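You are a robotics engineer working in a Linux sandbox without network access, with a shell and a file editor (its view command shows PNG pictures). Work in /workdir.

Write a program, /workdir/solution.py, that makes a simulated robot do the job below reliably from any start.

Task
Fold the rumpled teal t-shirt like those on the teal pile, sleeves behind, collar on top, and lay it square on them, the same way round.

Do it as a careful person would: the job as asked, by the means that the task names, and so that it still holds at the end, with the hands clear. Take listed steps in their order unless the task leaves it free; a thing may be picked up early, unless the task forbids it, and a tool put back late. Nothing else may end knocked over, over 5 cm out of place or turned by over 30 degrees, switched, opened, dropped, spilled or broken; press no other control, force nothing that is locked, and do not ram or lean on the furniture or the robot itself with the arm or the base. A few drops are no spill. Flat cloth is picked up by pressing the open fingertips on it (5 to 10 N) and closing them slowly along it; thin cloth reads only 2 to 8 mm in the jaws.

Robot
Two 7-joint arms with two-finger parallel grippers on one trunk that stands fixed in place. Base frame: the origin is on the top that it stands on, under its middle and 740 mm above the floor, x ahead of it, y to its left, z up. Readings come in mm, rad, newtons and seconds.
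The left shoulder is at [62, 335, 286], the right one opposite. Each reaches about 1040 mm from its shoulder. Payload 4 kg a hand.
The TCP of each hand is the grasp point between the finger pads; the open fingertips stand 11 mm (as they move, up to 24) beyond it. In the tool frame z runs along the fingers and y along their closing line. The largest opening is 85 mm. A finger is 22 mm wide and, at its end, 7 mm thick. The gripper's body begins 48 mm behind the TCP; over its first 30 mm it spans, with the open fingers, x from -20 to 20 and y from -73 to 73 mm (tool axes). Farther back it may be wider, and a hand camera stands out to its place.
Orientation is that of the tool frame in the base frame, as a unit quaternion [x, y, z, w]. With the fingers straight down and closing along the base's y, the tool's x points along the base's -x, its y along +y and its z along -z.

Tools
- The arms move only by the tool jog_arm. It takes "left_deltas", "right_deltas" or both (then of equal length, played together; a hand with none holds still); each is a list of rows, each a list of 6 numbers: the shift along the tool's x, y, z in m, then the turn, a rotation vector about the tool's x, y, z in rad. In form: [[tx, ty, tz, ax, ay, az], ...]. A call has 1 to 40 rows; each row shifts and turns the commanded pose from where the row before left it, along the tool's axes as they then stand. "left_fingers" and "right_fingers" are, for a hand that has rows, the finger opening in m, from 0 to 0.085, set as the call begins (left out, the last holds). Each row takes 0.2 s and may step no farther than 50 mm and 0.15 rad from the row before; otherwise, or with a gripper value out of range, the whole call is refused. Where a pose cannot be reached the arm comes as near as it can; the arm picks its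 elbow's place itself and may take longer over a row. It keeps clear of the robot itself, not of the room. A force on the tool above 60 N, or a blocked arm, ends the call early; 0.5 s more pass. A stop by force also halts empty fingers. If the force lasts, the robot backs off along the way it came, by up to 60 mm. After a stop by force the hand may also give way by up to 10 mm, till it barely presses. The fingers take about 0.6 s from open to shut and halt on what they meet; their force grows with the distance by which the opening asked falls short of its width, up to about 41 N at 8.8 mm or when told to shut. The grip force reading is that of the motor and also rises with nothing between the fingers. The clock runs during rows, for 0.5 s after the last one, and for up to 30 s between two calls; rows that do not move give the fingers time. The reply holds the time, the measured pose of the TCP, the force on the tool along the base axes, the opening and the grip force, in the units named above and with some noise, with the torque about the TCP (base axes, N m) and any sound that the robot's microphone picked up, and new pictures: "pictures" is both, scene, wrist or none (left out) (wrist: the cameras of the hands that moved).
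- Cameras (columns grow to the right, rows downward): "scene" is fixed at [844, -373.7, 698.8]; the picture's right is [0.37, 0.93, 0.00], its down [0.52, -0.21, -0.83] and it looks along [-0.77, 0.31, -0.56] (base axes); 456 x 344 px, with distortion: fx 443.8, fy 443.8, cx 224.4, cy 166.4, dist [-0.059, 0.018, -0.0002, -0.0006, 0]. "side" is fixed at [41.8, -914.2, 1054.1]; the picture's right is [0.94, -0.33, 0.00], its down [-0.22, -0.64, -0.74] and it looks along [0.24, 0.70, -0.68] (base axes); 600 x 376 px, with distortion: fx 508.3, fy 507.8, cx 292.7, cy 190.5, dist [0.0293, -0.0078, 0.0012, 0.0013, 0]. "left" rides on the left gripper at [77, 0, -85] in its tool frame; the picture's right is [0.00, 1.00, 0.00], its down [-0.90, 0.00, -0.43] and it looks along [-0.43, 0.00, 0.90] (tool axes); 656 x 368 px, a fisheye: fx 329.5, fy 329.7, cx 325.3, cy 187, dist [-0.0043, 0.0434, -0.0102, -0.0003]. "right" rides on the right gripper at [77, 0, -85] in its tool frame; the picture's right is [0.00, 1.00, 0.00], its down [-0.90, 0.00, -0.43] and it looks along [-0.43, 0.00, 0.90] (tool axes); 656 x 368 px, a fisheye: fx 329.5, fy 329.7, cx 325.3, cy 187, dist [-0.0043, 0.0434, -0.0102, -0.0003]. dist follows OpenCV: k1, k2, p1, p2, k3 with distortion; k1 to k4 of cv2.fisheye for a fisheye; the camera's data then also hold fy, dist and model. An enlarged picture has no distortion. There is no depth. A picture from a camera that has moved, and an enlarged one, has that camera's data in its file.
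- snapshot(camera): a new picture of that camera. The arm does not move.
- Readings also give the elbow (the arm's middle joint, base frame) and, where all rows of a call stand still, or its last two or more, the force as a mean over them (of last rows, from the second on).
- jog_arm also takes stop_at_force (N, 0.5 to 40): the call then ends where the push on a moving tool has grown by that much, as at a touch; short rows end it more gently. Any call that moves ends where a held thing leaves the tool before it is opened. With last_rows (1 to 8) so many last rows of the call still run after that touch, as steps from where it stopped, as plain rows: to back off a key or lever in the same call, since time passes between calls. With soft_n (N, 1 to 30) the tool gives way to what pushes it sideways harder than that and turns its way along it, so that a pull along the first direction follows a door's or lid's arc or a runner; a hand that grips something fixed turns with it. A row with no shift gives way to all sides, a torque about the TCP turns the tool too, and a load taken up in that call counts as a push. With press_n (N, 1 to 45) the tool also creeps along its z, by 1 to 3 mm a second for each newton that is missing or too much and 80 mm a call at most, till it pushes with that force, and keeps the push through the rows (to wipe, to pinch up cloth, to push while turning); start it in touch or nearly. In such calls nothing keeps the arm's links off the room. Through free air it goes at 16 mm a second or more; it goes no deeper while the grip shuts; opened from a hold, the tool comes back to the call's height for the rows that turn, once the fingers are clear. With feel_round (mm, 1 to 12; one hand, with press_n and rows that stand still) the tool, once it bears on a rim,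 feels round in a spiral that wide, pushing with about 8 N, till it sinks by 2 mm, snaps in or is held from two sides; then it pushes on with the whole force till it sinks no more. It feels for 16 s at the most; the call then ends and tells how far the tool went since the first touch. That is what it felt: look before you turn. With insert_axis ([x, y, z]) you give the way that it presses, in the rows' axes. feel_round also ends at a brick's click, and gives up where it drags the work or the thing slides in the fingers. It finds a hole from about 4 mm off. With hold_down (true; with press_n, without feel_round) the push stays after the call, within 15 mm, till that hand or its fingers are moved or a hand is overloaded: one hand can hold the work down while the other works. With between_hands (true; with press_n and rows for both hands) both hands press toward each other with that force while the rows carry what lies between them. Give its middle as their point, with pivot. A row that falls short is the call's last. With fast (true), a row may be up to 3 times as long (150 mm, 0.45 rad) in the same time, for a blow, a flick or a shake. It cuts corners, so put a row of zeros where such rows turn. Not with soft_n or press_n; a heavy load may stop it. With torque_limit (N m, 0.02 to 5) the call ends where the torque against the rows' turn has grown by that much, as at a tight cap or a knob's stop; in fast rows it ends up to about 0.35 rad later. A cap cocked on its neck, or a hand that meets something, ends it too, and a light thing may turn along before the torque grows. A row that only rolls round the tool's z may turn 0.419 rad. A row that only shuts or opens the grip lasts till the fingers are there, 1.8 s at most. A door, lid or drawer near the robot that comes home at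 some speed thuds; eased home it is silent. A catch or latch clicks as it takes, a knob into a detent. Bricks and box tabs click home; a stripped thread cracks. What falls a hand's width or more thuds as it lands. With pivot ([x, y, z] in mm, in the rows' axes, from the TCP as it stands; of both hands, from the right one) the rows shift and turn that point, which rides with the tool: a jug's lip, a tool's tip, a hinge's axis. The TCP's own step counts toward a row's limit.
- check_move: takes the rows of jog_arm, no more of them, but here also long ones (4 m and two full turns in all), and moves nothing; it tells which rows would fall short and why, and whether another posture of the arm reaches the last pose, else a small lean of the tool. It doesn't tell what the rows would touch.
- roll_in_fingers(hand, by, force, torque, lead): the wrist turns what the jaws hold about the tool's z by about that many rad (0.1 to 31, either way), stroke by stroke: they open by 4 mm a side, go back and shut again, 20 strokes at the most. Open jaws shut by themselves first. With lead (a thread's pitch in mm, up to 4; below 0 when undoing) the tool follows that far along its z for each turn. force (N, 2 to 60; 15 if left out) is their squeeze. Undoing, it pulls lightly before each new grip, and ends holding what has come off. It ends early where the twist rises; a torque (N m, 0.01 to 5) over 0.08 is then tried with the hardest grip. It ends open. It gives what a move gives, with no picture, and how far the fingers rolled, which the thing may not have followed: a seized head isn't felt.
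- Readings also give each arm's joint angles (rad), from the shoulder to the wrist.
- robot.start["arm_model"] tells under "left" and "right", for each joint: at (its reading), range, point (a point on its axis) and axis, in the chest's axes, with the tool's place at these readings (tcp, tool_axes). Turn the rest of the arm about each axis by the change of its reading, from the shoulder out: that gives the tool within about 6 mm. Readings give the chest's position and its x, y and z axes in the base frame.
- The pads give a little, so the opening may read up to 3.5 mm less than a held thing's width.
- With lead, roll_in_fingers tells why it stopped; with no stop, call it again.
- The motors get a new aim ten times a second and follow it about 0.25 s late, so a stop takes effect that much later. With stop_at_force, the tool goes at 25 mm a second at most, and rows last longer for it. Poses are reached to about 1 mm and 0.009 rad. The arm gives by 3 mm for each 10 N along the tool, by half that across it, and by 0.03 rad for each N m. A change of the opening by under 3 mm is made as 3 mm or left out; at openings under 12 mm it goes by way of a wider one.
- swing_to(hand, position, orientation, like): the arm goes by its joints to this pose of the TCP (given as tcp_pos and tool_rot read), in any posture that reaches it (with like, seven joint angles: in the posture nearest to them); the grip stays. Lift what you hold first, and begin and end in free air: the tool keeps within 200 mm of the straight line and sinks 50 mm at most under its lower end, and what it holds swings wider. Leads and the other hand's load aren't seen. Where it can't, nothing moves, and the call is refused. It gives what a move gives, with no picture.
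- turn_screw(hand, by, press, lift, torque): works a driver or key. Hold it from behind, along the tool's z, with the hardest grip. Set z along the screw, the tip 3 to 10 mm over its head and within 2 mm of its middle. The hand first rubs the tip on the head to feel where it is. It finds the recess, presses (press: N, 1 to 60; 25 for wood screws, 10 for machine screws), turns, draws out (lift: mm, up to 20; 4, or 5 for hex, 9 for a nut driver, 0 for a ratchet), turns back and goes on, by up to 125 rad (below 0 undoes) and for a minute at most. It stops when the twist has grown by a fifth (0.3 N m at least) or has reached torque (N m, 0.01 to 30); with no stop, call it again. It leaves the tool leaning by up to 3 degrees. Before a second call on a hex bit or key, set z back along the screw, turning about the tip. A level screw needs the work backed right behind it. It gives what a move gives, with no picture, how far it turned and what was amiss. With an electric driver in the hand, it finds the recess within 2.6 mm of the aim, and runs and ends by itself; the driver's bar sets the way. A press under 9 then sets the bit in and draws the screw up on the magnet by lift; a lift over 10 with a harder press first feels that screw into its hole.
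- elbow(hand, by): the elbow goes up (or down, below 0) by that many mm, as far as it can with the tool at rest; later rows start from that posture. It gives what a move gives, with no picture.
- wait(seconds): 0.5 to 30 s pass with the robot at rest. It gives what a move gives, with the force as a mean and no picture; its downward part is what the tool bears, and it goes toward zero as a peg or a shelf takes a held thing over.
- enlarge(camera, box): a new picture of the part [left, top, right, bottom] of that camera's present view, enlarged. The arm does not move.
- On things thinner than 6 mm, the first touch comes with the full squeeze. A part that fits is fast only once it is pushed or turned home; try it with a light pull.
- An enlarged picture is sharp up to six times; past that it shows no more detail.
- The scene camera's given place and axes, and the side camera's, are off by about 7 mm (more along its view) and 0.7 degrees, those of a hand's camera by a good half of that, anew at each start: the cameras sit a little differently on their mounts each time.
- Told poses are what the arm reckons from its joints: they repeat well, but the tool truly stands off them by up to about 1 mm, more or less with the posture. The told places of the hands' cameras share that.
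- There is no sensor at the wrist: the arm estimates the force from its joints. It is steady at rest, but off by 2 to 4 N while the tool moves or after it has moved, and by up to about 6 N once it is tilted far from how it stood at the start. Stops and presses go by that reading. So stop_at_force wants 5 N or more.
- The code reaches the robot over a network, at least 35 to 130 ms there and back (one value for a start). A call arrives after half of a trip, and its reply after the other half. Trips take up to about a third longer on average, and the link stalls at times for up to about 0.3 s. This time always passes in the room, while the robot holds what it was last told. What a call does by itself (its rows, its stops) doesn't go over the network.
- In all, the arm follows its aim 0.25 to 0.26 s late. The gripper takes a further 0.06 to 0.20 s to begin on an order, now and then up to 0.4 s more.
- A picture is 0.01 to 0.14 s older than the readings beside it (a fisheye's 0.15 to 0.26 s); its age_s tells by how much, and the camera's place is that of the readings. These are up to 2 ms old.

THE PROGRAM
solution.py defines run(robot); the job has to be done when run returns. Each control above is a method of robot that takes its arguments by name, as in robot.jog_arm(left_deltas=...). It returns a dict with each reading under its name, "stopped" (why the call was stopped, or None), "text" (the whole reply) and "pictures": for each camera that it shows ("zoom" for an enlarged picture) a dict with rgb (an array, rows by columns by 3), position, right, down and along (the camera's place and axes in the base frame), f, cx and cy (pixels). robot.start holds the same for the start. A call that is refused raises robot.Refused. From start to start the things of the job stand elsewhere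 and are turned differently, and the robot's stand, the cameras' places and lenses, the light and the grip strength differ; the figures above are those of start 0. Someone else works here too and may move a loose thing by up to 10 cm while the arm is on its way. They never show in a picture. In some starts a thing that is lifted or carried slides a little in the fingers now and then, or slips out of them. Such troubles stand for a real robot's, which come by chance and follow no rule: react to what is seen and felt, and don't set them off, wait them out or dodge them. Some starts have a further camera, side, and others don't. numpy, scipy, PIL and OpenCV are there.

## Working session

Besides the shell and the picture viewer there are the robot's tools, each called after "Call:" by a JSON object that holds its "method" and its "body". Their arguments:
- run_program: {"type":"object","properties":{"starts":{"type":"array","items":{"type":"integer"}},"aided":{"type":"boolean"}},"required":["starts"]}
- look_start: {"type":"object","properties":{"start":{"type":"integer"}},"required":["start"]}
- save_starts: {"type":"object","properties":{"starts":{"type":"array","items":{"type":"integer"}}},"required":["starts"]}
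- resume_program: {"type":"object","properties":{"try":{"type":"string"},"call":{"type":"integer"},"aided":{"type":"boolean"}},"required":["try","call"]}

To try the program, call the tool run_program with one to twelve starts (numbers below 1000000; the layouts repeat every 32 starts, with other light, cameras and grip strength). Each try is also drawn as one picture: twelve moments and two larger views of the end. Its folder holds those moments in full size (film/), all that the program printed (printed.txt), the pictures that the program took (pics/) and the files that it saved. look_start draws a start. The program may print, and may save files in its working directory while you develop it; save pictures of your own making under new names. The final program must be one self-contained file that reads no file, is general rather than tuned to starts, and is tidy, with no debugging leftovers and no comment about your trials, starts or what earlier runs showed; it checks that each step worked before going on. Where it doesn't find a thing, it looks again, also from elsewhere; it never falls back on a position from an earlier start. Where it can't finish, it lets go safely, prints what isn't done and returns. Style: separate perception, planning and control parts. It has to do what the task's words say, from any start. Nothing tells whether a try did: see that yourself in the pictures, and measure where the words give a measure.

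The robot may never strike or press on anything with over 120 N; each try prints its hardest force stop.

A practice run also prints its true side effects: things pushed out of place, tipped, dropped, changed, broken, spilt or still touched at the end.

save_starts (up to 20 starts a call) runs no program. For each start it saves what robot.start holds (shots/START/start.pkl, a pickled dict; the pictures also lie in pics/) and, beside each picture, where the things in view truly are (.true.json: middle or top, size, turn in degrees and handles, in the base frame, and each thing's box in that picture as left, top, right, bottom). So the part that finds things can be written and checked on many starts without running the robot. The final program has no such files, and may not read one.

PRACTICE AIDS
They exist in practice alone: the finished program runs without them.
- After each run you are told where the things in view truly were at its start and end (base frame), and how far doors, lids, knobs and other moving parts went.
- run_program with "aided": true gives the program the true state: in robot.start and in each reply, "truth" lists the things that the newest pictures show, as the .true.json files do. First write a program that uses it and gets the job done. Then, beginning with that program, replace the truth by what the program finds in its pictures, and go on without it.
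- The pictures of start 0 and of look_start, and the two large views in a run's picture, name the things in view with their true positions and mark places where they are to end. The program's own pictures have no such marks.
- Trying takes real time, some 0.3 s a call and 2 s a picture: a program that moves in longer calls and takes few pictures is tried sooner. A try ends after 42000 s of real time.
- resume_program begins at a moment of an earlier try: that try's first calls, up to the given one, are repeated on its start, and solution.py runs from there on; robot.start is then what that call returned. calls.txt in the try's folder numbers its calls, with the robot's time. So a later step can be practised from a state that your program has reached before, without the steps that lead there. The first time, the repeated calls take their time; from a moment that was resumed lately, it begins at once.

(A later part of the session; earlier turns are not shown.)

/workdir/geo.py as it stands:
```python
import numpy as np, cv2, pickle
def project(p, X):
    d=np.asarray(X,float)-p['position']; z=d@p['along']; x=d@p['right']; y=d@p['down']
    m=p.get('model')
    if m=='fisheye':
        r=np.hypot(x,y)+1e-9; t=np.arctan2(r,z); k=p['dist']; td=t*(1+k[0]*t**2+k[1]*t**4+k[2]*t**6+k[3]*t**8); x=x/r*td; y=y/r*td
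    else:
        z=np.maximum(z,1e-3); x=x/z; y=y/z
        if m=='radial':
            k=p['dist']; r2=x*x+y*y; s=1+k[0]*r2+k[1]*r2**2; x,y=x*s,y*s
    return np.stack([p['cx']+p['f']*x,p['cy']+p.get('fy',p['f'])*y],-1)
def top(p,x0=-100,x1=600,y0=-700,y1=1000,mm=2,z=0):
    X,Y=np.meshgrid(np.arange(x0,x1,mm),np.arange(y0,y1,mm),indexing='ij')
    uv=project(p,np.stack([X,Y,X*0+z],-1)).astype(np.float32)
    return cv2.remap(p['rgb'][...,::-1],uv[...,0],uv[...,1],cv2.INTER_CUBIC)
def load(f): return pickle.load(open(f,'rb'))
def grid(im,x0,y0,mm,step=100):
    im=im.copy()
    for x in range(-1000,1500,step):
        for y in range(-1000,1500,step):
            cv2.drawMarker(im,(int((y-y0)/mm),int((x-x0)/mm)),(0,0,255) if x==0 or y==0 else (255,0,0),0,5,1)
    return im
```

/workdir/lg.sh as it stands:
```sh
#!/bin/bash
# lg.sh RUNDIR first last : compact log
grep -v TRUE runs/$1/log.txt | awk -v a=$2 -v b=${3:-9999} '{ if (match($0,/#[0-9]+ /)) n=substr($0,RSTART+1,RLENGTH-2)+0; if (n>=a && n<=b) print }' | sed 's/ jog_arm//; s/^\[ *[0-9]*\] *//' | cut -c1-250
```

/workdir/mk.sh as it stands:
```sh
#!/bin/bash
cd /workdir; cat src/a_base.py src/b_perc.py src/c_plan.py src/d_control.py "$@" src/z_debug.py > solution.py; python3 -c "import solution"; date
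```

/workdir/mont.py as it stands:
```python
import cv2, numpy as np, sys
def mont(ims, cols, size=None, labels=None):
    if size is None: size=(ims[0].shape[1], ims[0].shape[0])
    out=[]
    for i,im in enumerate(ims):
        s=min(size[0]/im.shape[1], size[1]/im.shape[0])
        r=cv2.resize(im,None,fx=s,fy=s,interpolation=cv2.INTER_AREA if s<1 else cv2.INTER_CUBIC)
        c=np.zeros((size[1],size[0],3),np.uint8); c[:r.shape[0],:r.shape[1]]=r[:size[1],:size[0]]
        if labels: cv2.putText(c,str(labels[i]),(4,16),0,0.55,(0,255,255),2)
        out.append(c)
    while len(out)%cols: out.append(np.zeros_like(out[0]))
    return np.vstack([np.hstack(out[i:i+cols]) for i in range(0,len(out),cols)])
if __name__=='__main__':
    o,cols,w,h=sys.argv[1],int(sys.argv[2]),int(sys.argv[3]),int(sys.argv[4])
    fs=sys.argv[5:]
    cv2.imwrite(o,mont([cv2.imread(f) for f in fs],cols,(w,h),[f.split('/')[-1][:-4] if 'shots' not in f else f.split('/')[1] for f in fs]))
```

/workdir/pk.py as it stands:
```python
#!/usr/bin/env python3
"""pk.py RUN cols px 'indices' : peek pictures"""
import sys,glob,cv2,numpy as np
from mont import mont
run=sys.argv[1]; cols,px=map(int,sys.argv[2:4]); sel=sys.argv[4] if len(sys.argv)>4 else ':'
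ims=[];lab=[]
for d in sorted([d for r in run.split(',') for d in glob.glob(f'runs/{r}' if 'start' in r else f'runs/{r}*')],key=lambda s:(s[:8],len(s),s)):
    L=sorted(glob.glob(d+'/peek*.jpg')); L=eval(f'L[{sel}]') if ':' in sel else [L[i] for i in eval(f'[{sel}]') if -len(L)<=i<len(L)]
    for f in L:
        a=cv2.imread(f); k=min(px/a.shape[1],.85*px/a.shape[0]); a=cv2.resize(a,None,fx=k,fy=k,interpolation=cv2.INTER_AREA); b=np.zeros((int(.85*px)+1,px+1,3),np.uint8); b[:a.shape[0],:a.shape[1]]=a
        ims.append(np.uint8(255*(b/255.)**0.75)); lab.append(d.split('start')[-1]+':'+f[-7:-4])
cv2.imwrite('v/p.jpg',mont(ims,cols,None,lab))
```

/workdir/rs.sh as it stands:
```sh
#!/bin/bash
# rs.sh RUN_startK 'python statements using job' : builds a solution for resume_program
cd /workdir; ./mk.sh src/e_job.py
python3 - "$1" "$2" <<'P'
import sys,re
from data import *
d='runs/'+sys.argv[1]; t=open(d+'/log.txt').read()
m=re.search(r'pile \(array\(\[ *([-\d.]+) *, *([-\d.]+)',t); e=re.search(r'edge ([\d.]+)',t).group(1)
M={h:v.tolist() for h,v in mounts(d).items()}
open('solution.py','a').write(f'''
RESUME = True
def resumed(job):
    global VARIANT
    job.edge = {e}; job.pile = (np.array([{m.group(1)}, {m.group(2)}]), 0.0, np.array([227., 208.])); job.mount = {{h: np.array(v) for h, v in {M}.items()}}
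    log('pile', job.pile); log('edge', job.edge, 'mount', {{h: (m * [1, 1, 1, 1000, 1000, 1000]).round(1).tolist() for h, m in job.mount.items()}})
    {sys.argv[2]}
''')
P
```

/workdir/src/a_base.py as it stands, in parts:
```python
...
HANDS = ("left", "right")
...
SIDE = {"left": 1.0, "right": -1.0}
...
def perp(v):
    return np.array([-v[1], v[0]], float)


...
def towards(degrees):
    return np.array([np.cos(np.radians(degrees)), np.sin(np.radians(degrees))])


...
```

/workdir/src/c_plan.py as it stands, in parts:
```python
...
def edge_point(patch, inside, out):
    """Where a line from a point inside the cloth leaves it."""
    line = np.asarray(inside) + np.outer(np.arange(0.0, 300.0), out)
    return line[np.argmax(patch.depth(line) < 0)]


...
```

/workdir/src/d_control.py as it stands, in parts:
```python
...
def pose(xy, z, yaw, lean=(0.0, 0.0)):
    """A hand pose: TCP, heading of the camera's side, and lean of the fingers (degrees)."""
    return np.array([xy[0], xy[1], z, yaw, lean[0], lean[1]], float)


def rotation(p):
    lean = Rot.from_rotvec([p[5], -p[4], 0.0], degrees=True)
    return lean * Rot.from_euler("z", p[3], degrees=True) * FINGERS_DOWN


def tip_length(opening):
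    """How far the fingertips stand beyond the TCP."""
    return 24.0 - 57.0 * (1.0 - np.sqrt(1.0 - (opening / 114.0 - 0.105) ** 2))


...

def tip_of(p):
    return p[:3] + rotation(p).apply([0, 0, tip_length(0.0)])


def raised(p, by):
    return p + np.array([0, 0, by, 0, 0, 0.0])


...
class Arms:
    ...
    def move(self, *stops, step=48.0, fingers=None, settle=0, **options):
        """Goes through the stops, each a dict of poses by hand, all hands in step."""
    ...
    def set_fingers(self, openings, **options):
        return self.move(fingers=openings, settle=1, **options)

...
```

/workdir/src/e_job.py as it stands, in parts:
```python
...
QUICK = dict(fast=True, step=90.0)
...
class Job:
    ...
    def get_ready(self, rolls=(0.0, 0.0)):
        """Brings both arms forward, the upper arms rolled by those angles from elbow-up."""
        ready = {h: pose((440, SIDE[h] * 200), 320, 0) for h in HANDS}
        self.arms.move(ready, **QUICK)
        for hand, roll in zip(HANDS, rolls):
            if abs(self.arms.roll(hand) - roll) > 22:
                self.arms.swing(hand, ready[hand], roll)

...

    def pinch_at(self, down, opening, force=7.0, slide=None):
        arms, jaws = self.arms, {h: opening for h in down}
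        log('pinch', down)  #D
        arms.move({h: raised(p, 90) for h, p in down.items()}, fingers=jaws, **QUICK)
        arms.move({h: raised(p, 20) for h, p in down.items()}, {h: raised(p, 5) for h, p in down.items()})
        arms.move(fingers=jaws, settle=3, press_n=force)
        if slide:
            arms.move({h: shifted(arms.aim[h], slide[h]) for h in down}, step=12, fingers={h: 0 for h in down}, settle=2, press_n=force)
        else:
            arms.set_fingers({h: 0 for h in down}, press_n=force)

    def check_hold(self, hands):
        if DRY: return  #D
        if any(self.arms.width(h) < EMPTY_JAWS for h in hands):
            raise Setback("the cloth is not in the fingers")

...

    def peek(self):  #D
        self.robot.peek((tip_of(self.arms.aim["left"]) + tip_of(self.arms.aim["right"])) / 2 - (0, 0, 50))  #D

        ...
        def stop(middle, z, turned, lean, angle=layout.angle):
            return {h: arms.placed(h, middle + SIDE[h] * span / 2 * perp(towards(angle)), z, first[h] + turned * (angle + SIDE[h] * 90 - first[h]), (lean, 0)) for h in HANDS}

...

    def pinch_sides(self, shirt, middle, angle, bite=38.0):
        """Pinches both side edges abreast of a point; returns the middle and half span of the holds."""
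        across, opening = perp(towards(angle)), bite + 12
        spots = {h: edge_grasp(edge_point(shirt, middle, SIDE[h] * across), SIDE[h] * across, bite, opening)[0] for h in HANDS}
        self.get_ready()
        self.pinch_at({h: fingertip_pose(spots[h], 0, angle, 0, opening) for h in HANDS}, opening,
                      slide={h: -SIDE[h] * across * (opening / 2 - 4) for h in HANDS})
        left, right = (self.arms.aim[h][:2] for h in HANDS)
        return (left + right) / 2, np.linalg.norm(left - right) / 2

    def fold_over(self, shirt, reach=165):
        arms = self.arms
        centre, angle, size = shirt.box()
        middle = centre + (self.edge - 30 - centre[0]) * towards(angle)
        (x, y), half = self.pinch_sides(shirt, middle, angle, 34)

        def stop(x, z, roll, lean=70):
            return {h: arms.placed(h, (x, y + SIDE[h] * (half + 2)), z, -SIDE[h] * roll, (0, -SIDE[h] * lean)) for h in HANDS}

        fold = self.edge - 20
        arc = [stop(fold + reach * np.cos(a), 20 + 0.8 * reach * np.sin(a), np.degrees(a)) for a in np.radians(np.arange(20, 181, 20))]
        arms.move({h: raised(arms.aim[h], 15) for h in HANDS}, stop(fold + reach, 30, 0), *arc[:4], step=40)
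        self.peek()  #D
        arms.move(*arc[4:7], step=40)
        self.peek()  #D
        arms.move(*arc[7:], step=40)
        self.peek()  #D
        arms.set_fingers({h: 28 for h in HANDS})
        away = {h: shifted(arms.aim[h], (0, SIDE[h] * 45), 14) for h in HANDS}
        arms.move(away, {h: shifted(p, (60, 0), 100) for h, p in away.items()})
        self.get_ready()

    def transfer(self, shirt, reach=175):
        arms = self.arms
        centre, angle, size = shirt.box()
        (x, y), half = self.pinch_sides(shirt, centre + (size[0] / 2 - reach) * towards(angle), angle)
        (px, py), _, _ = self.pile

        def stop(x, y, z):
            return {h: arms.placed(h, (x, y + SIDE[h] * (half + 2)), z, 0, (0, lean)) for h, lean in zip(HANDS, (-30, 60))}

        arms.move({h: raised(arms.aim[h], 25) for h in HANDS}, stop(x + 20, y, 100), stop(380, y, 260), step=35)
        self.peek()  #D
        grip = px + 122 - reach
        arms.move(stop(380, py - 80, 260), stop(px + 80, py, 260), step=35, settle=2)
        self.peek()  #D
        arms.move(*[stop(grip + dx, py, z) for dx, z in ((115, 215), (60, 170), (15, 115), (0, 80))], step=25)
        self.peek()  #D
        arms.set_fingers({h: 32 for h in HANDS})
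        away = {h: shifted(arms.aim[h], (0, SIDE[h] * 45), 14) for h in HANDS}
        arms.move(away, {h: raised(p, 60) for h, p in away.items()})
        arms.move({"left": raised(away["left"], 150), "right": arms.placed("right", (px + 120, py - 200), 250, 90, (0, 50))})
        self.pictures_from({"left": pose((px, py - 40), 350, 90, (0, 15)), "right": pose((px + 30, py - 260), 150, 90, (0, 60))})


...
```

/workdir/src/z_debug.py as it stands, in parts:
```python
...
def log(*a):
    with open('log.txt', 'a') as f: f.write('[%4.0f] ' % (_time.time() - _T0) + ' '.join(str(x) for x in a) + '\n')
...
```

```bash
cd /workdir; ls runs/019_start4; ./lg.sh 019_start4 1 | cut -c1-200; ./pk.py 019 6 300; FIRST=0 ./lk.py 019 3 1.6 ':' 10 560 -220 220 5; cat > both.py <<'E'
#!/usr/bin/env python3
import cv2,numpy as np
a,b=cv2.imread('v/p.jpg'),cv2.imread('v/a.jpg'); w=max(a.shape[1],b.shape[1])
cv2.imwrite('v/a.jpg',np.vstack([np.pad(i,((0,0),(0,w-i.shape[1]),(0,0))) for i in (a,b)]))
E
chmod +x both.py; ./both.py
```

```text
c002.pkl
c003.pkl
c023.pkl
c024.pkl
c039.pkl
c040.pkl
calls.txt
film
film.png
log.txt
peek012.jpg
peek014.jpg
peek016.jpg
peek031.jpg
peek034.jpg
pics
printed.txt
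solution.py
#1 t=154.2 | l [245,150,550] F[-2,1,-1] w84.6 q[58,-13,-3,76,16,105,-56] e[14,414,696] | r [245,-150,550] F[-2,3,-1] w85.0 q[45,-13,-12,75,13,104,-52] e[-4,-402,695] 
#4 t=156.1 | l [441,198,320] F[-2,-1,-2] w84.6 q[39,14,26,90,-6,78,-12] e[142,272,694] | r [441,-201,320] F[1,0,0] w85.0 q[29,13,13,89,-3,78,-15] e[147,-288,695] 
#5 swing_to t=157.8 | l [440,200,320] F[0,0,-1] w84.6 q[25,13,8,89,-2,78,-17] e[147,295,696] | r [441,-201,321] F[0,0,1] w85.0 q[29,13,13,89,-3,78,-16] e[146,-289,696] 
pinch {'left': array([451.6,  78.1,  21.4,  -1. ,   0. ,  -0. ]), 'right': array([ 448.3, -100.9,   21.4,   -1. ,    0. ,   -0. ])}
#6 t=159.1 | l [450,78,111] F[0,1,-1] w46.0 q[36,34,4,99,-3,47,-29] e[255,198,635] | r [450,-102,112] F[-1,1,2] w46.0 q[38,33,11,102,-7,47,-25] e[243,-195,640] 
#7 t=160.3 | l [450,78,26] F[-1,-1,1] w46.0 q[35,43,3,102,-4,35,-28] e[298,171,594] | r [450,-102,27] F[-1,0,0] w46.0 q[36,42,8,105,-10,34,-23] e[291,-170,599] 
#8 t=161.5 | l [451,77,25] F[-4,-1,7] w46.8 q[34,43,3,103,-4,34,-28] e[300,172,594] | r [451,-101,25] F[-2,0,6] w46.8 q[36,42,8,105,-10,33,-22] e[293,-170,598] 
#9 t=162.9 | l [452,60,28] F[0,3,8] w6.2 q[37,43,4,100,-4,37,-30] e[296,161,591] | r [452,-84,27] F[0,-2,8] w5.9 q[38,43,9,103,-10,34,-25] e[288,-159,595] 
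#10 t=168.1 | l [488,83,154] F[2,0,-1] w4.7 q[-46,81,-72,108,3,28,84] e[342,634,357] | r [488,-108,155] F[0,-1,2] w5.1 q[-48,77,-68,108,-8,32,94] e[328,-639,384] 
#13 t=170.7 | l [333,84,108] F[1,0,0] w4.7 q[-54,88,-66,136,39,6,119] e[302,674,306] | r [333,-107,110] F[2,0,2] w5.1 q[-59,89,-66,135,28,11,131] e[271,-694,303] 
#15 t=172.7 | l [293,86,34] F[-10,-10,25] w4.3 q[-48,90,-45,139,67,-11,145] e[333,650,291] | r [290,-107,34] F[-4,5,23] w4.7 q[-58,95,-51,138,64,2,151] e[275,-690,254] 
#17 t=174.6 | l [293,86,34] F[0,0,2] w27.3 q[-48,89,-45,139,67,-12,145] e[338,645,300] | r [290,-107,35] F[1,1,3] w27.7 q[-58,95,-51,138,64,1,151] e[277,-689,257] 
#18 t=176.8 | l [354,129,138] F[-1,1,-2] w27.7 q[-63,95,-82,131,50,28,144] e[238,711,257] | r [354,-156,137] F[0,-2,0] w28.1 q[-68,95,-82,129,43,32,151] e[207,-723,256] 
#19 t=180.0 | l [404,170,242] F[-2,0,-2] w27.7 q[-49,28,-70,112,-3,49,60] e[177,481,661] | r [398,-179,233] F[-1,0,2] w28.1 q[-21,100,-154,116,72,117,175] e[441,-495,215] 
NOTE right hand out of reach, approached as far as the arm can: row 7 (row 7: joint 6, 7 at its end (1 is at the shoulder); short by 13.0 mm and 0.209 rad)
#20 swing_to t=184.7 | l [440,200,320] F[-2,-2,-2] w27.7 q[25,13,8,89,-2,78,-17] e[148,296,696] | r [398,-179,233] F[-1,0,2] w28.1 q[-21,100,-154,116,72,117,175] e[441,-495,215] 
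#21 swing_to t=195.1 | l [440,200,320] F[-2,-2,-2] w27.7 q[25,13,8,89,-2,78,-17] e[148,296,696] | r [440,-200,320] F[-1,2,1] w28.1 q[25,13,8,90,-2,78,-17] e[147,-296,696] 
#22 t=197.0 | l [245,149,550] F[0,1,0] w84.6 q[38,-13,-16,75,11,103,-50] e[-15,395,695] | r [246,-151,550] F[1,2,0] w85.0 q[38,-14,-15,75,11,103,-49] e[-16,-396,694] 
#25 t=199.5 | l [439,199,321] F[0,1,-1] w84.6 q[24,13,7,89,-2,78,-17] e[147,297,696] | r [440,-199,321] F[-1,0,1] w85.0 q[25,13,7,89,-2,78,-17] e[148,-296,696] 
pinch {'left': array([283.6,  80.2,  20.7,  -1.6,   0. ,  -0. ]), 'right': array([278.7, -96.7,  20.7,  -1.6,   0. ,  -0. ])}
#26 t=201.9 | l [284,80,110] F[0,2,-2] w49.9 q[48,22,0,123,0,35,-46] e[168,217,677] | r [279,-97,111] F[1,0,1] w50.3 q[45,20,-1,126,0,34,-48] e[165,-231,681] 
#27 t=203.1 | l [284,80,28] F[-1,0,8] w50.7 q[48,34,0,127,-1,19,-46] e[221,160,635] | r [279,-96,28] F[1,0,6] w51.1 q[46,33,-1,130,0,16,-48] e[224,-169,639] 
#28 t=204.2 | l [284,80,28] F[0,0,7] w50.7 q[48,34,0,128,-1,18,-46] e[222,160,635] | r [279,-95,28] F[1,1,6] w51.1 q[46,33,-1,130,0,16,-48] e[224,-170,639] 
#29 t=206.1 | l [284,60,31] F[0,2,9] w4.7 q[51,34,1,125,-1,21,-48] e[214,151,634] | r [280,-73,31] F[-1,2,8] w5.5 q[49,33,0,127,0,19,-50] e[216,-159,637] 
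#30 t=209.9 | l [379,74,277] F[-1,0,-2] w4.3 q[-28,16,-56,110,-18,49,-15] e[151,387,693] | r [381,-97,269] F[0,-1,-1] w5.5 q[-57,51,-83,123,-14,30,-2] e[228,-605,557] 
#32 t=214.8 | l [323,698,278] F[-1,-1,-2] w4.3 q[-80,44,-36,61,5,102,48] e[106,615,592] | r [325,528,266] F[1,-1,1] w5.5 q[58,58,-20,52,-27,19,-39] e[252,-32,512] 
#33 t=217.4 | l [190,699,98] F[0,0,2] w4.3 q[-94,51,-31,85,13,78,61] e[33,654,553] | r [191,528,87] F[1,-1,1] w5.5 q[61,71,-37,69,-22,-13,-31] e[261,13,424] 
#35 t=218.7 | l [190,699,98] F[0,0,2] w31.6 q[-94,51,-31,85,13,78,61] e[34,654,553] | r [191,528,90] F[0,-3,4] w32.8 q[61,71,-37,69,-22,-13,-31] e[261,12,425] 
#36 t=219.9 | l [190,743,172] F[-1,0,-1] w31.6 q[-92,50,-31,70,11,93,63] e[41,647,562] | r [191,482,160] F[1,-1,0] w32.4 q[57,60,-37,80,-26,-14,-32] e[262,-30,501] 
#37 t=223.1 | l [190,743,262] F[-1,1,-3] w31.6 q[-92,45,-32,62,9,106,62] e[44,624,587] | r [365,399,259] F[-1,0,0] w32.4 q[38,52,-43,69,16,24,23] e[321,-134,551] 
#38 t=226.0 | l [244,576,347] F[-1,0,-1] w84.6 q[-90,-10,-38,108,3,68,-39] e[53,251,699] | r [274,356,145] F[1,1,1] w84.6 q[40,55,-37,101,16,-21,23] e[326,-117,533] 
```

View /workdir/v/a.jpg

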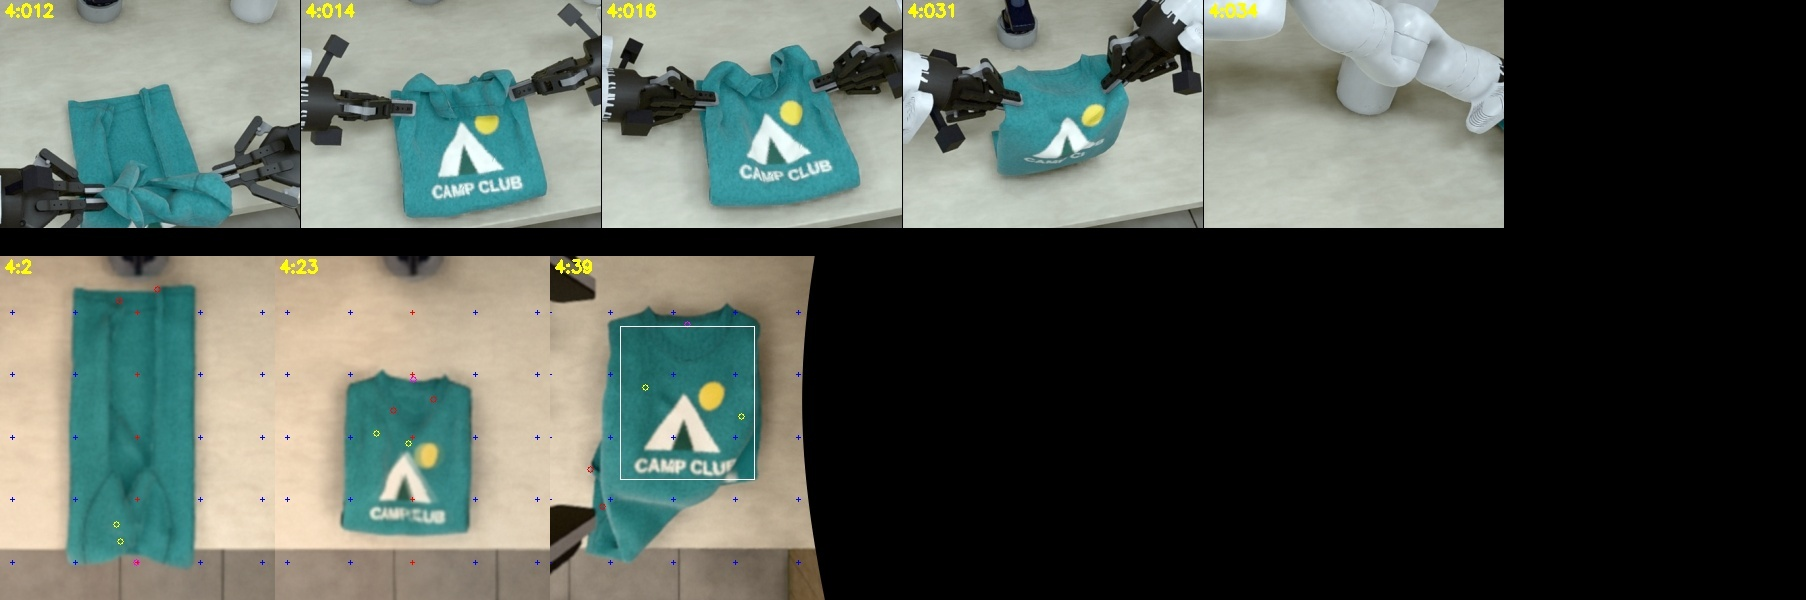

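```bash
cd /workdir && sed -n '100,108p' runs/019_start4/calls.txt; python3 - <<'E'
s=open('src/d_control.py').read()
s=s.replace('''def tip_of(p):''','''def astride(spot, inward, yaw, opening, thickness):
    """The pose with the inner pad on a stack at the spot and the outer pad on the table beside it."""
    tilt = np.degrees(np.arcsin(thickness / (opening + 7.0)))
    p = pose(spot, thickness, yaw, inward * tilt)
    closing = rotation(p).apply([0, 1, 0])
    p[:3] -= np.sign(closing[:2] @ inward) * closing * opening / 2 + rotation(p).apply([0, 0, tip_length(opening)])
    return p


def tip_of(p):''')
open('src/d_control.py','w').write(s)
s=open('src/e_job.py').read()
a=s.index('    def pinch_sides'); b=s.index('    def fold_over')
s=s[:a]+'''    def pinch_sides(self, shirt, middle, angle, bite, thickness):
        """Pinches both side edges abreast of a point; returns the middle and half span of the holds."""
        arms = self.arms
        inward = {h: -SIDE[h] * perp(towards(angle)) for h in HANDS}
        spots = {h: edge_point(shirt, middle, -inward[h]) + bite * inward[h] for h in HANDS}

        def stance(opening):
            return {h: astride(spots[h], inward[h], angle, opening, thickness) for h in HANDS}

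        self.get_ready()
        self.press_on(stance(bite + 10), bite + 10)
        for opening in (bite - 6, 22):
            arms.move(stance(opening), fingers={h: opening for h in HANDS}, settle=1, press_n=7.0)
        self.peek(120)  #D
        arms.move(stance(12), fingers={h: 0 for h in HANDS}, settle=2, press_n=7.0)
        left, right = (tip_of(arms.aim[h])[:2] for h in HANDS)
        return (left + right) / 2, np.linalg.norm(left - right) / 2

'''+s[b:]
a=s.index('    def pinch_at'); b=s.index('    def check_hold')
s=s[:a]+'''    def press_on(self, down, opening):
        arms, jaws = self.arms, {h: opening for h in down}
        log('pinch', down)  #D
        arms.move({h: raised(p, 90) for h, p in down.items()}, fingers=jaws, **QUICK)
        arms.move({h: raised(p, 20) for h, p in down.items()}, {h: raised(p, 5) for h, p in down.items()})
        arms.move(fingers=jaws, settle=3, press_n=7.0)

    def pinch_at(self, down, opening):
        self.press_on(down, opening)
        self.arms.set_fingers({h: 0 for h in down}, press_n=7.0)

'''+s[b:]
s=s.replace("self.pinch_sides(shirt, middle, angle, 34)","self.pinch_sides(shirt, middle, angle, 34, 4.0)")
s=s.replace("* towards(angle), angle)\n        (px, py)","* towards(angle), angle, 44, 8.0)\n        (px, py)")
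s=s.replace("    def peek(self):","    def peek(self, half=210):").replace("/ 2 - (0, 0, 50))","/ 2 - (0, 0, half / 2 - 70), half)")
s=s.replace("def stop(x, z, roll, lean=70)","def stop(x, z, roll, lean=52)")
open('src/e_job.py','w').write(s)
E
./rs.sh 018_start4 'job.transfer(job.look())'
```

```text
100 184.7 s swing_to
101 195.1 s swing_to
102 197.0 s jog_arm
103 197.1 s snapshot
104 197.2 s snapshot
105 199.5 s jog_arm
106 201.9 s jog_arm
107 203.1 s jog_arm
108 204.2 s jog_arm
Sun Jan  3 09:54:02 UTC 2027
```

Call:
{"method": "resume_program", "body": {"try": "019_start4", "call": 104, "aided": true}}

```text
start 4: the program ran to its end; ended at 230 s after 23 calls; force stops 0; side effects: none; picture: runs/020_start4/film.png
truly, at the start (base frame, mm): teal t-shirt middle [229.0, -99.0, 33.0], its own corners (two of the hem, then the upper outer ends) [[269.0, -66.0, 35.0], [270.0, -91.0, 1.0], [209.0, -134.0, 1.0], [247.0, 20.0, 11.0]], the middle of its top edge [172.0, -71.0, 2.0], 18% lying open
truly, at the end (base frame, mm): teal t-shirt middle [243.0, 620.0, 79.0], its own corners (two of the hem, then the upper outer ends) [[166.0, 588.0, 66.0], [145.0, 656.0, 69.0], [218.0, 620.0, 77.0], [204.0, 569.0, 79.0]], the middle of its top edge [118.0, 621.0, 53.0], 28% lying open; folded teal t-shirt middle [245.0, 617.0, 52.0], turned 90.0 degrees; folded teal t-shirt middle [240.0, 623.0, 31.0], turned 91.0 degrees; folded teal t-shirt middle [237.0, 619.0, 10.0], turned 89.0 degrees
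```

```bash
cd /workdir; ./lg.sh 020_start4 1 | sed 's/ q\[[^]]*\] e\[[^]]*\]//g' | cut -c1-200; ./pk.py 020 6 400; FIRST=0 ./lk.py 020 3 1.3 ':' 60 520 -200 200 30; ./both.py
```

```text
#1 t=198.4 | l [245,150,550] F[-1,0,0] w84.6 | r [246,-149,550] F[0,1,0] w85.0 
#4 t=200.9 | l [440,199,320] F[-2,1,-3] w84.6 | r [441,-199,320] F[0,-1,2] w85.0 
pinch {'left': array([285. ,  79. ,  24.3,  -2.2,  -0.3,  -7.5]), 'right': array([278.3, -94.7,  24.3,  -2.2,   0.3,   7.5])}
#5 t=203.2 | l [286,77,114] F[-1,1,0] w53.8 | r [280,-95,114] F[-1,1,0] w54.2 
#6 t=204.4 | l [285,77,29] F[0,0,0] w53.8 | r [280,-95,29] F[-1,1,1] w54.2 
#7 t=205.5 | l [285,76,25] F[0,0,2] w53.8 | r [280,-95,26] F[-1,0,2] w54.2 
#8 t=206.5 | l [285,72,27] F[-1,1,2] w38.2 | r [279,-88,27] F[0,0,5] w36.3 
#9 t=208.0 | l [285,67,28] F[0,4,8] w22.6 | r [278,-82,27] F[0,1,5] w21.8 
#12 t=210.1 | l [284,64,27] F[-2,1,7] w9.8 | r [280,-81,27] F[0,-1,7] w9.4 
#13 t=213.2 | l [380,68,278] F[-1,0,-3] w9.0 | r [380,-93,270] F[0,-1,0] w8.6 
#15 t=218.3 | l [323,694,281] F[0,-1,0] w9.0 | r [323,534,267] F[0,-1,1] w8.6 
#16 t=220.9 | l [190,695,101] F[-2,2,1] w9.0 | r [190,533,87] F[0,-1,1] w8.6 
#18 t=222.2 | l [190,694,101] F[-2,2,1] w32.0 | r [189,534,89] F[-1,-3,4] w32.8 
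#19 t=223.5 | l [190,740,176] F[0,2,-1] w32.0 | r [190,488,161] F[-1,1,1] w32.4 
#20 t=226.9 | l [190,739,266] F[0,0,-3] w32.0 | r [364,402,259] F[0,1,1] w32.4 
#21 t=229.6 | l [244,576,350] F[-1,1,-1] w85.0 | r [273,359,146] F[0,0,1] w85.0 
```

View /workdir/v/a.jpg

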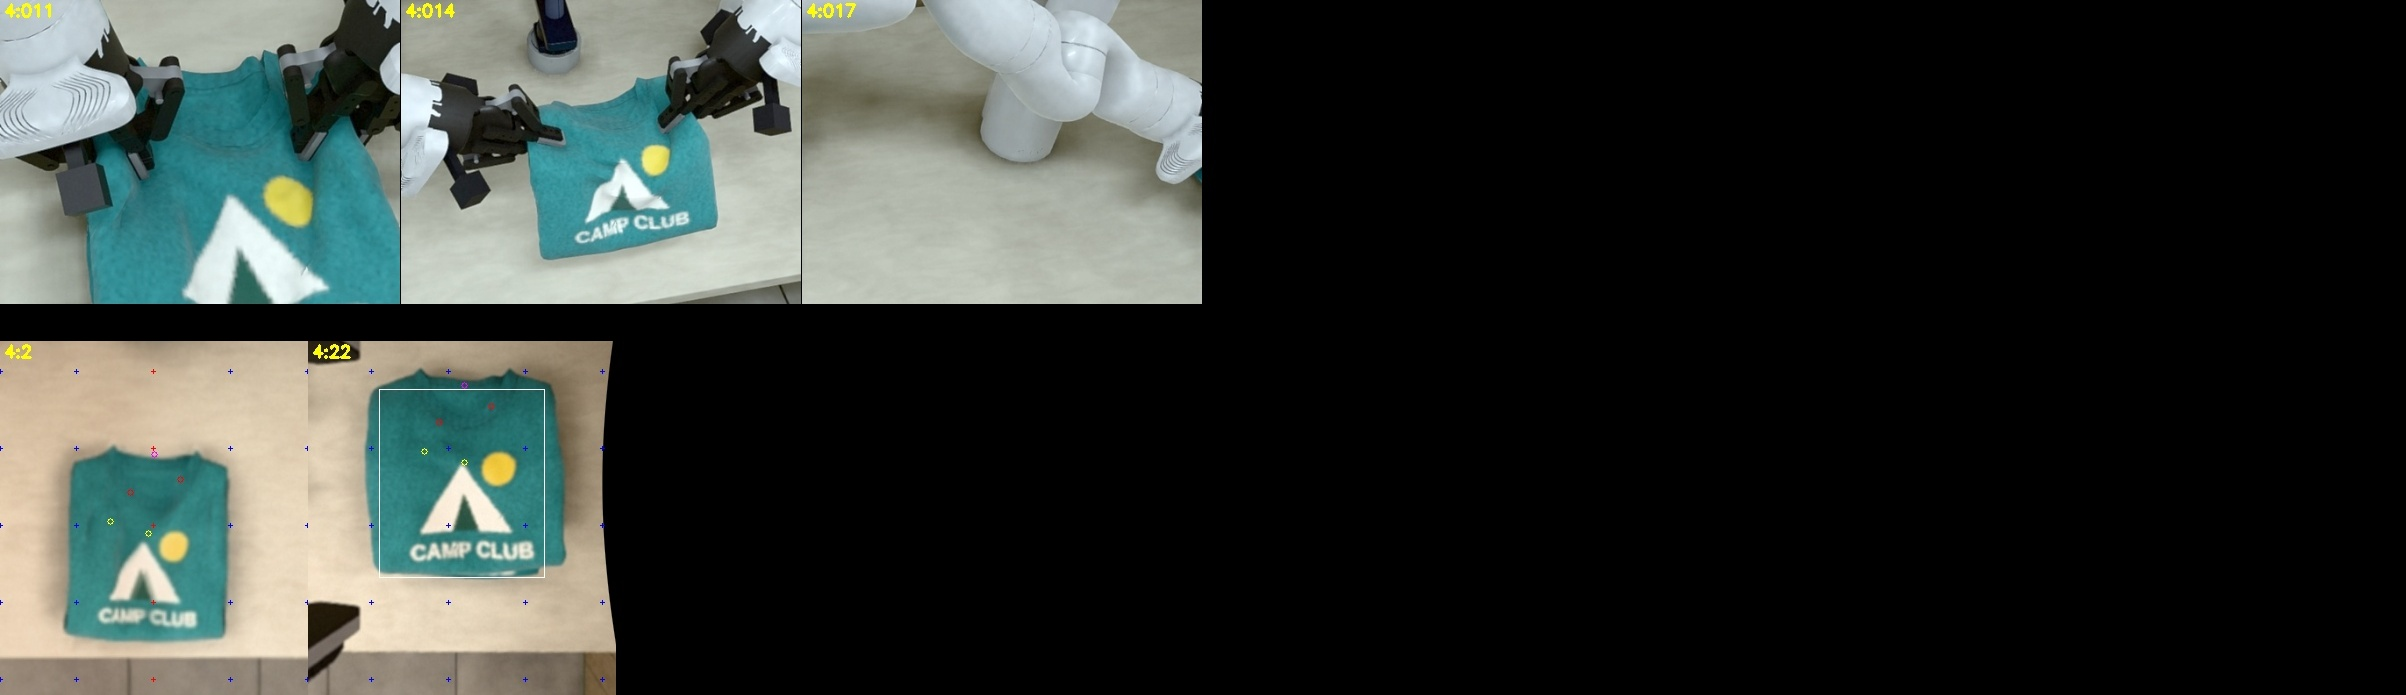

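```bash
cd /workdir && cp -r src old/src_020; grep -E "STATE|SETBACK|span|NOTE" runs/018_start0/log.txt | cut -c1-220; ./lk.py 018_start0 5 2.6 ':' 10 530 -450 450 5
```

```text
[  35] STATE None area 29908.0 misfit 53.5 86.4 [123.6 -99.6] -1 318 437 hem None print 0
[ 260] STATE drawn area 49820.0 misfit 24.5 59.7 [245.4  14. ] 3 318 437 hem None print 1760
[ 404] span 523.505969402451
[ 491] STATE stretched area 81784.0 misfit 23.1 65.9 [317.8 186.3] -134 318 437 hem None print 1316
[ 605] span 442.615465161352
[ 670] STATE restretched area 128476.0 misfit 5.2 13.9 [286.9 138.5] -88 318 437 hem (array([458. , 119.7]), array([127.1, 110.3])) print 0
[ 708] hem span 327.0004718880674 turn 92.0005180105112
[ 766] SETBACK the cloth is not in the fingers
[ 796] STATE None area 34848.0 misfit 16.5 53.1 [338.6  48.6] -6 318 437 hem None print 0
[1020] STATE drawn area 65228.0 misfit 27.0 59.1 [179.7  -8.2] 1 321 437 hem None print 424
[1127] span 570.0
[1231] STATE stretched area 115840.0 misfit 9.3 25.7 [298.2 149.8] -105 318 437 hem None print 6900
[1235]       NOTE right hand out of reach, approached as far as the arm can: row 6 (row 6: the arm would meet the robot's body; short by 60.0 mm and 0.14 rad)
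[1236]       NOTE right hand out of reach, approached as far as the arm can: row 2 (row 2: the arm would meet the robot's body; short by 14.0 mm and 0.017 rad)
[1238] SETBACK the cloth is not in the fingers
[1240]       NOTE right hand out of reach, approached as far as the arm can: row 3 (row 3: the arm would meet the robot's body; short by 32.0 mm and 0.0 rad)
[1241]       NOTE right hand out of reach, approached as far as the arm can: row 1 (row 1: the arm would meet the robot's body; short by 81.0 mm and 0.209 rad)
[1243] STATE None area 93540.0 misfit 12.3 41.5 [316.1 151.4] -114 318 437 hem None print 7460
```

View /workdir/v/a.jpg

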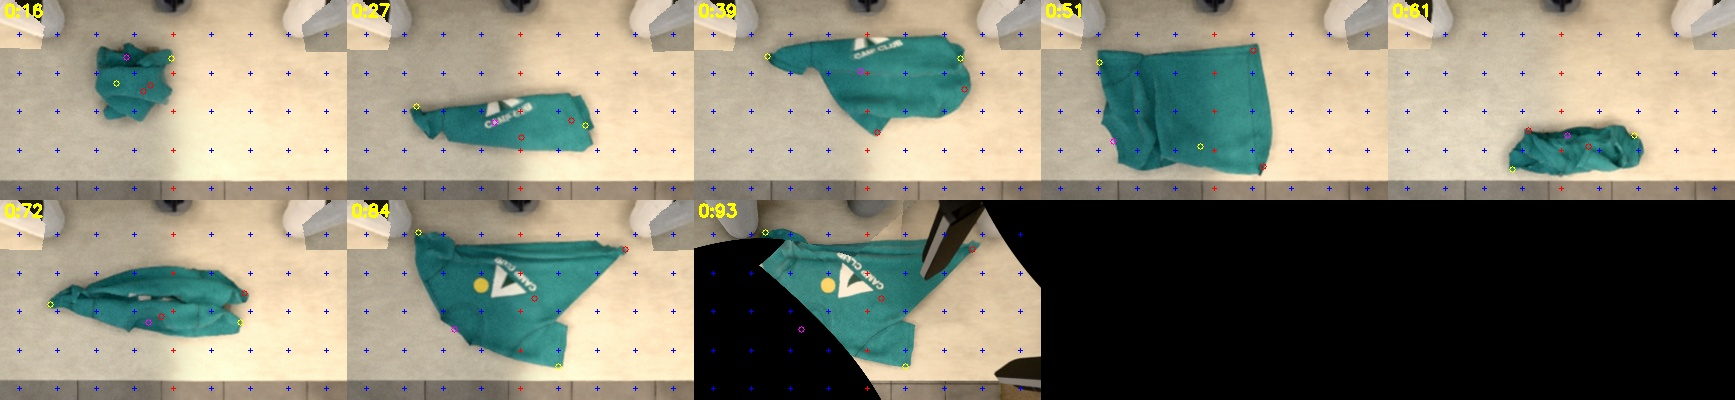

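```bash
cd /workdir && for r in 014 016 018; do for k in $(seq 0 11); do echo -n "$r/$k: "; grep -E "STATE|SETBACK| span" runs/${r}_start$k/log.txt | sed -E 's/^\[ *[0-9]*\] //; s/STATE ([a-zA-Z]+) area.*misfit ([0-9.]+) .*/\1(\2)/; s/hem span ([0-9]+).* turn (-?[0-9]+).*/h\1,\2/; s/span ([0-9]+).*/s\1/; s/SETBACK.*/X/' | tr '\n' ' '; echo; done; done; ./lk.py 018 8 3.4 '1,2' 60 530 -380 380 5
```

```text
014/0: None(53.3) drawn(18.7) s525 stretched(7.8) h325,1 laid(1.9) 
014/1: None(46.6) drawn(21.6) s570 stretched(7.5) h314,1 laid(1.9) 
014/2: None(51.4) drawn(18.9) s537 stretched(7.9) h316,4 laid(1.7) 
014/3: None(48.8) drawn(20.0) s547 stretched(7.3) h310,1 laid(1.6) 
014/4: None(52.3) drawn(26.8) s570 stretched(17.2) s520 restretched(12.9) h325,-6 turned(6.6) h302,-96 laid(4.5) 
014/5: None(42.5) drawn(20.2) s549 stretched(8.6) h317,0 laid(1.8) 
014/6: None(43.6) drawn(20.6) s554 stretched(5.9) h318,1 laid(2.0) 
014/7: None(48.4) drawn(19.9) s540 stretched(8.3) h320,2 laid(1.4) 
014/8: None(49.0) drawn(28.9) s539 stretched(8.2) h329,3 laid(2.4) 
014/9: None(52.9) drawn(29.3) s570 stretched(10.5) s542 restretched(8.0) h323,0 turned(10.2) h323,-87 laid(2.8) 
014/10: None(47.7) drawn(22.1) s544 stretched(7.2) h316,0 laid(1.8) 
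014/11: None(50.3) drawn(20.2) s570 stretched(7.6) h312,1 laid(2.5) 
016/0: None(53.5) drawn(17.8) s525 stretched(7.6) h332,-7 laid(3.8) 
016/1: None(46.6) drawn(22.8) s528 stretched(7.9) h312,2 laid(1.8) 
016/2: None(51.3) drawn(22.7) s534 stretched(7.2) h315,-1 laid(1.9) 
016/3: None(49.0) drawn(22.2) X None(22.4) drawn(25.0) s570 stretched(15.1) s504 restretched(9.5) h326,0 
016/4: None(52.4) drawn(30.7) s535 stretched(8.9) h317,0 laid(1.8) 
016/5: None(42.5) drawn(20.2) s556 stretched(8.2) h323,0 laid(1.9) 
016/6: None(43.7) drawn(23.0) s535 stretched(8.1) h322,-0 laid(1.6) 
016/7: None(48.5) drawn(23.2) s532 stretched(8.1) h316,1 laid(1.1) 
016/8: None(49.0) drawn(24.2) s515 stretched(7.4) h328,3 laid(1.0) 
016/9: None(52.9) drawn(25.5) s570 stretched(9.7) s532 restretched(8.2) h317,0 turned(6.1) h275,-86 laid(3.4) 
016/10: None(47.8) drawn(26.1) s547 stretched(7.7) h313,2 laid(1.8) 
016/11: None(50.4) drawn(19.6) s536 stretched(7.2) h312,4 laid(2.0) 
018/0: None(53.5) drawn(24.5) s523 stretched(23.1) s442 restretched(5.2) h327,92 X None(16.5) drawn(27.0) s570 stretched(9.3) X None(12.3) 
018/1: None(46.7) drawn(28.3) s522 stretched(7.8) h333,0 laid(1.7) 
018/2: None(51.3) drawn(19.4) s535 stretched(8.2) h328,1 laid(2.4) 
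018/3: None(49.0) drawn(20.9) s552 stretched(7.6) h345,-0 laid(2.1) 
018/4: None(52.4) drawn(29.7) s519 stretched(26.9) h305,35 laid(2.1) 
018/5: None(42.5) drawn(16.3) s542 stretched(7.7) h333,1 laid(2.3) 
018/6: None(43.8) drawn(19.4) s530 stretched(8.3) h334,-0 laid(2.0) 
018/7: None(48.4) drawn(21.2) s531 stretched(7.6) h345,3 laid(2.0) 
018/8: None(48.8) drawn(30.5) s561 stretched(13.8) s515 restretched(8.2) h324,-2 laid(1.3) 
018/9: None(52.9) drawn(23.4) s570 stretched(13.0) s547 restretched(7.6) h344,-0 laid(1.1) 
018/10: None(47.8) drawn(24.3) s551 stretched(6.5) h334,4 laid(1.4) 
018/11: None(50.3) drawn(19.9) s529 stretched(7.9) h339,6 laid(1.1) 
```

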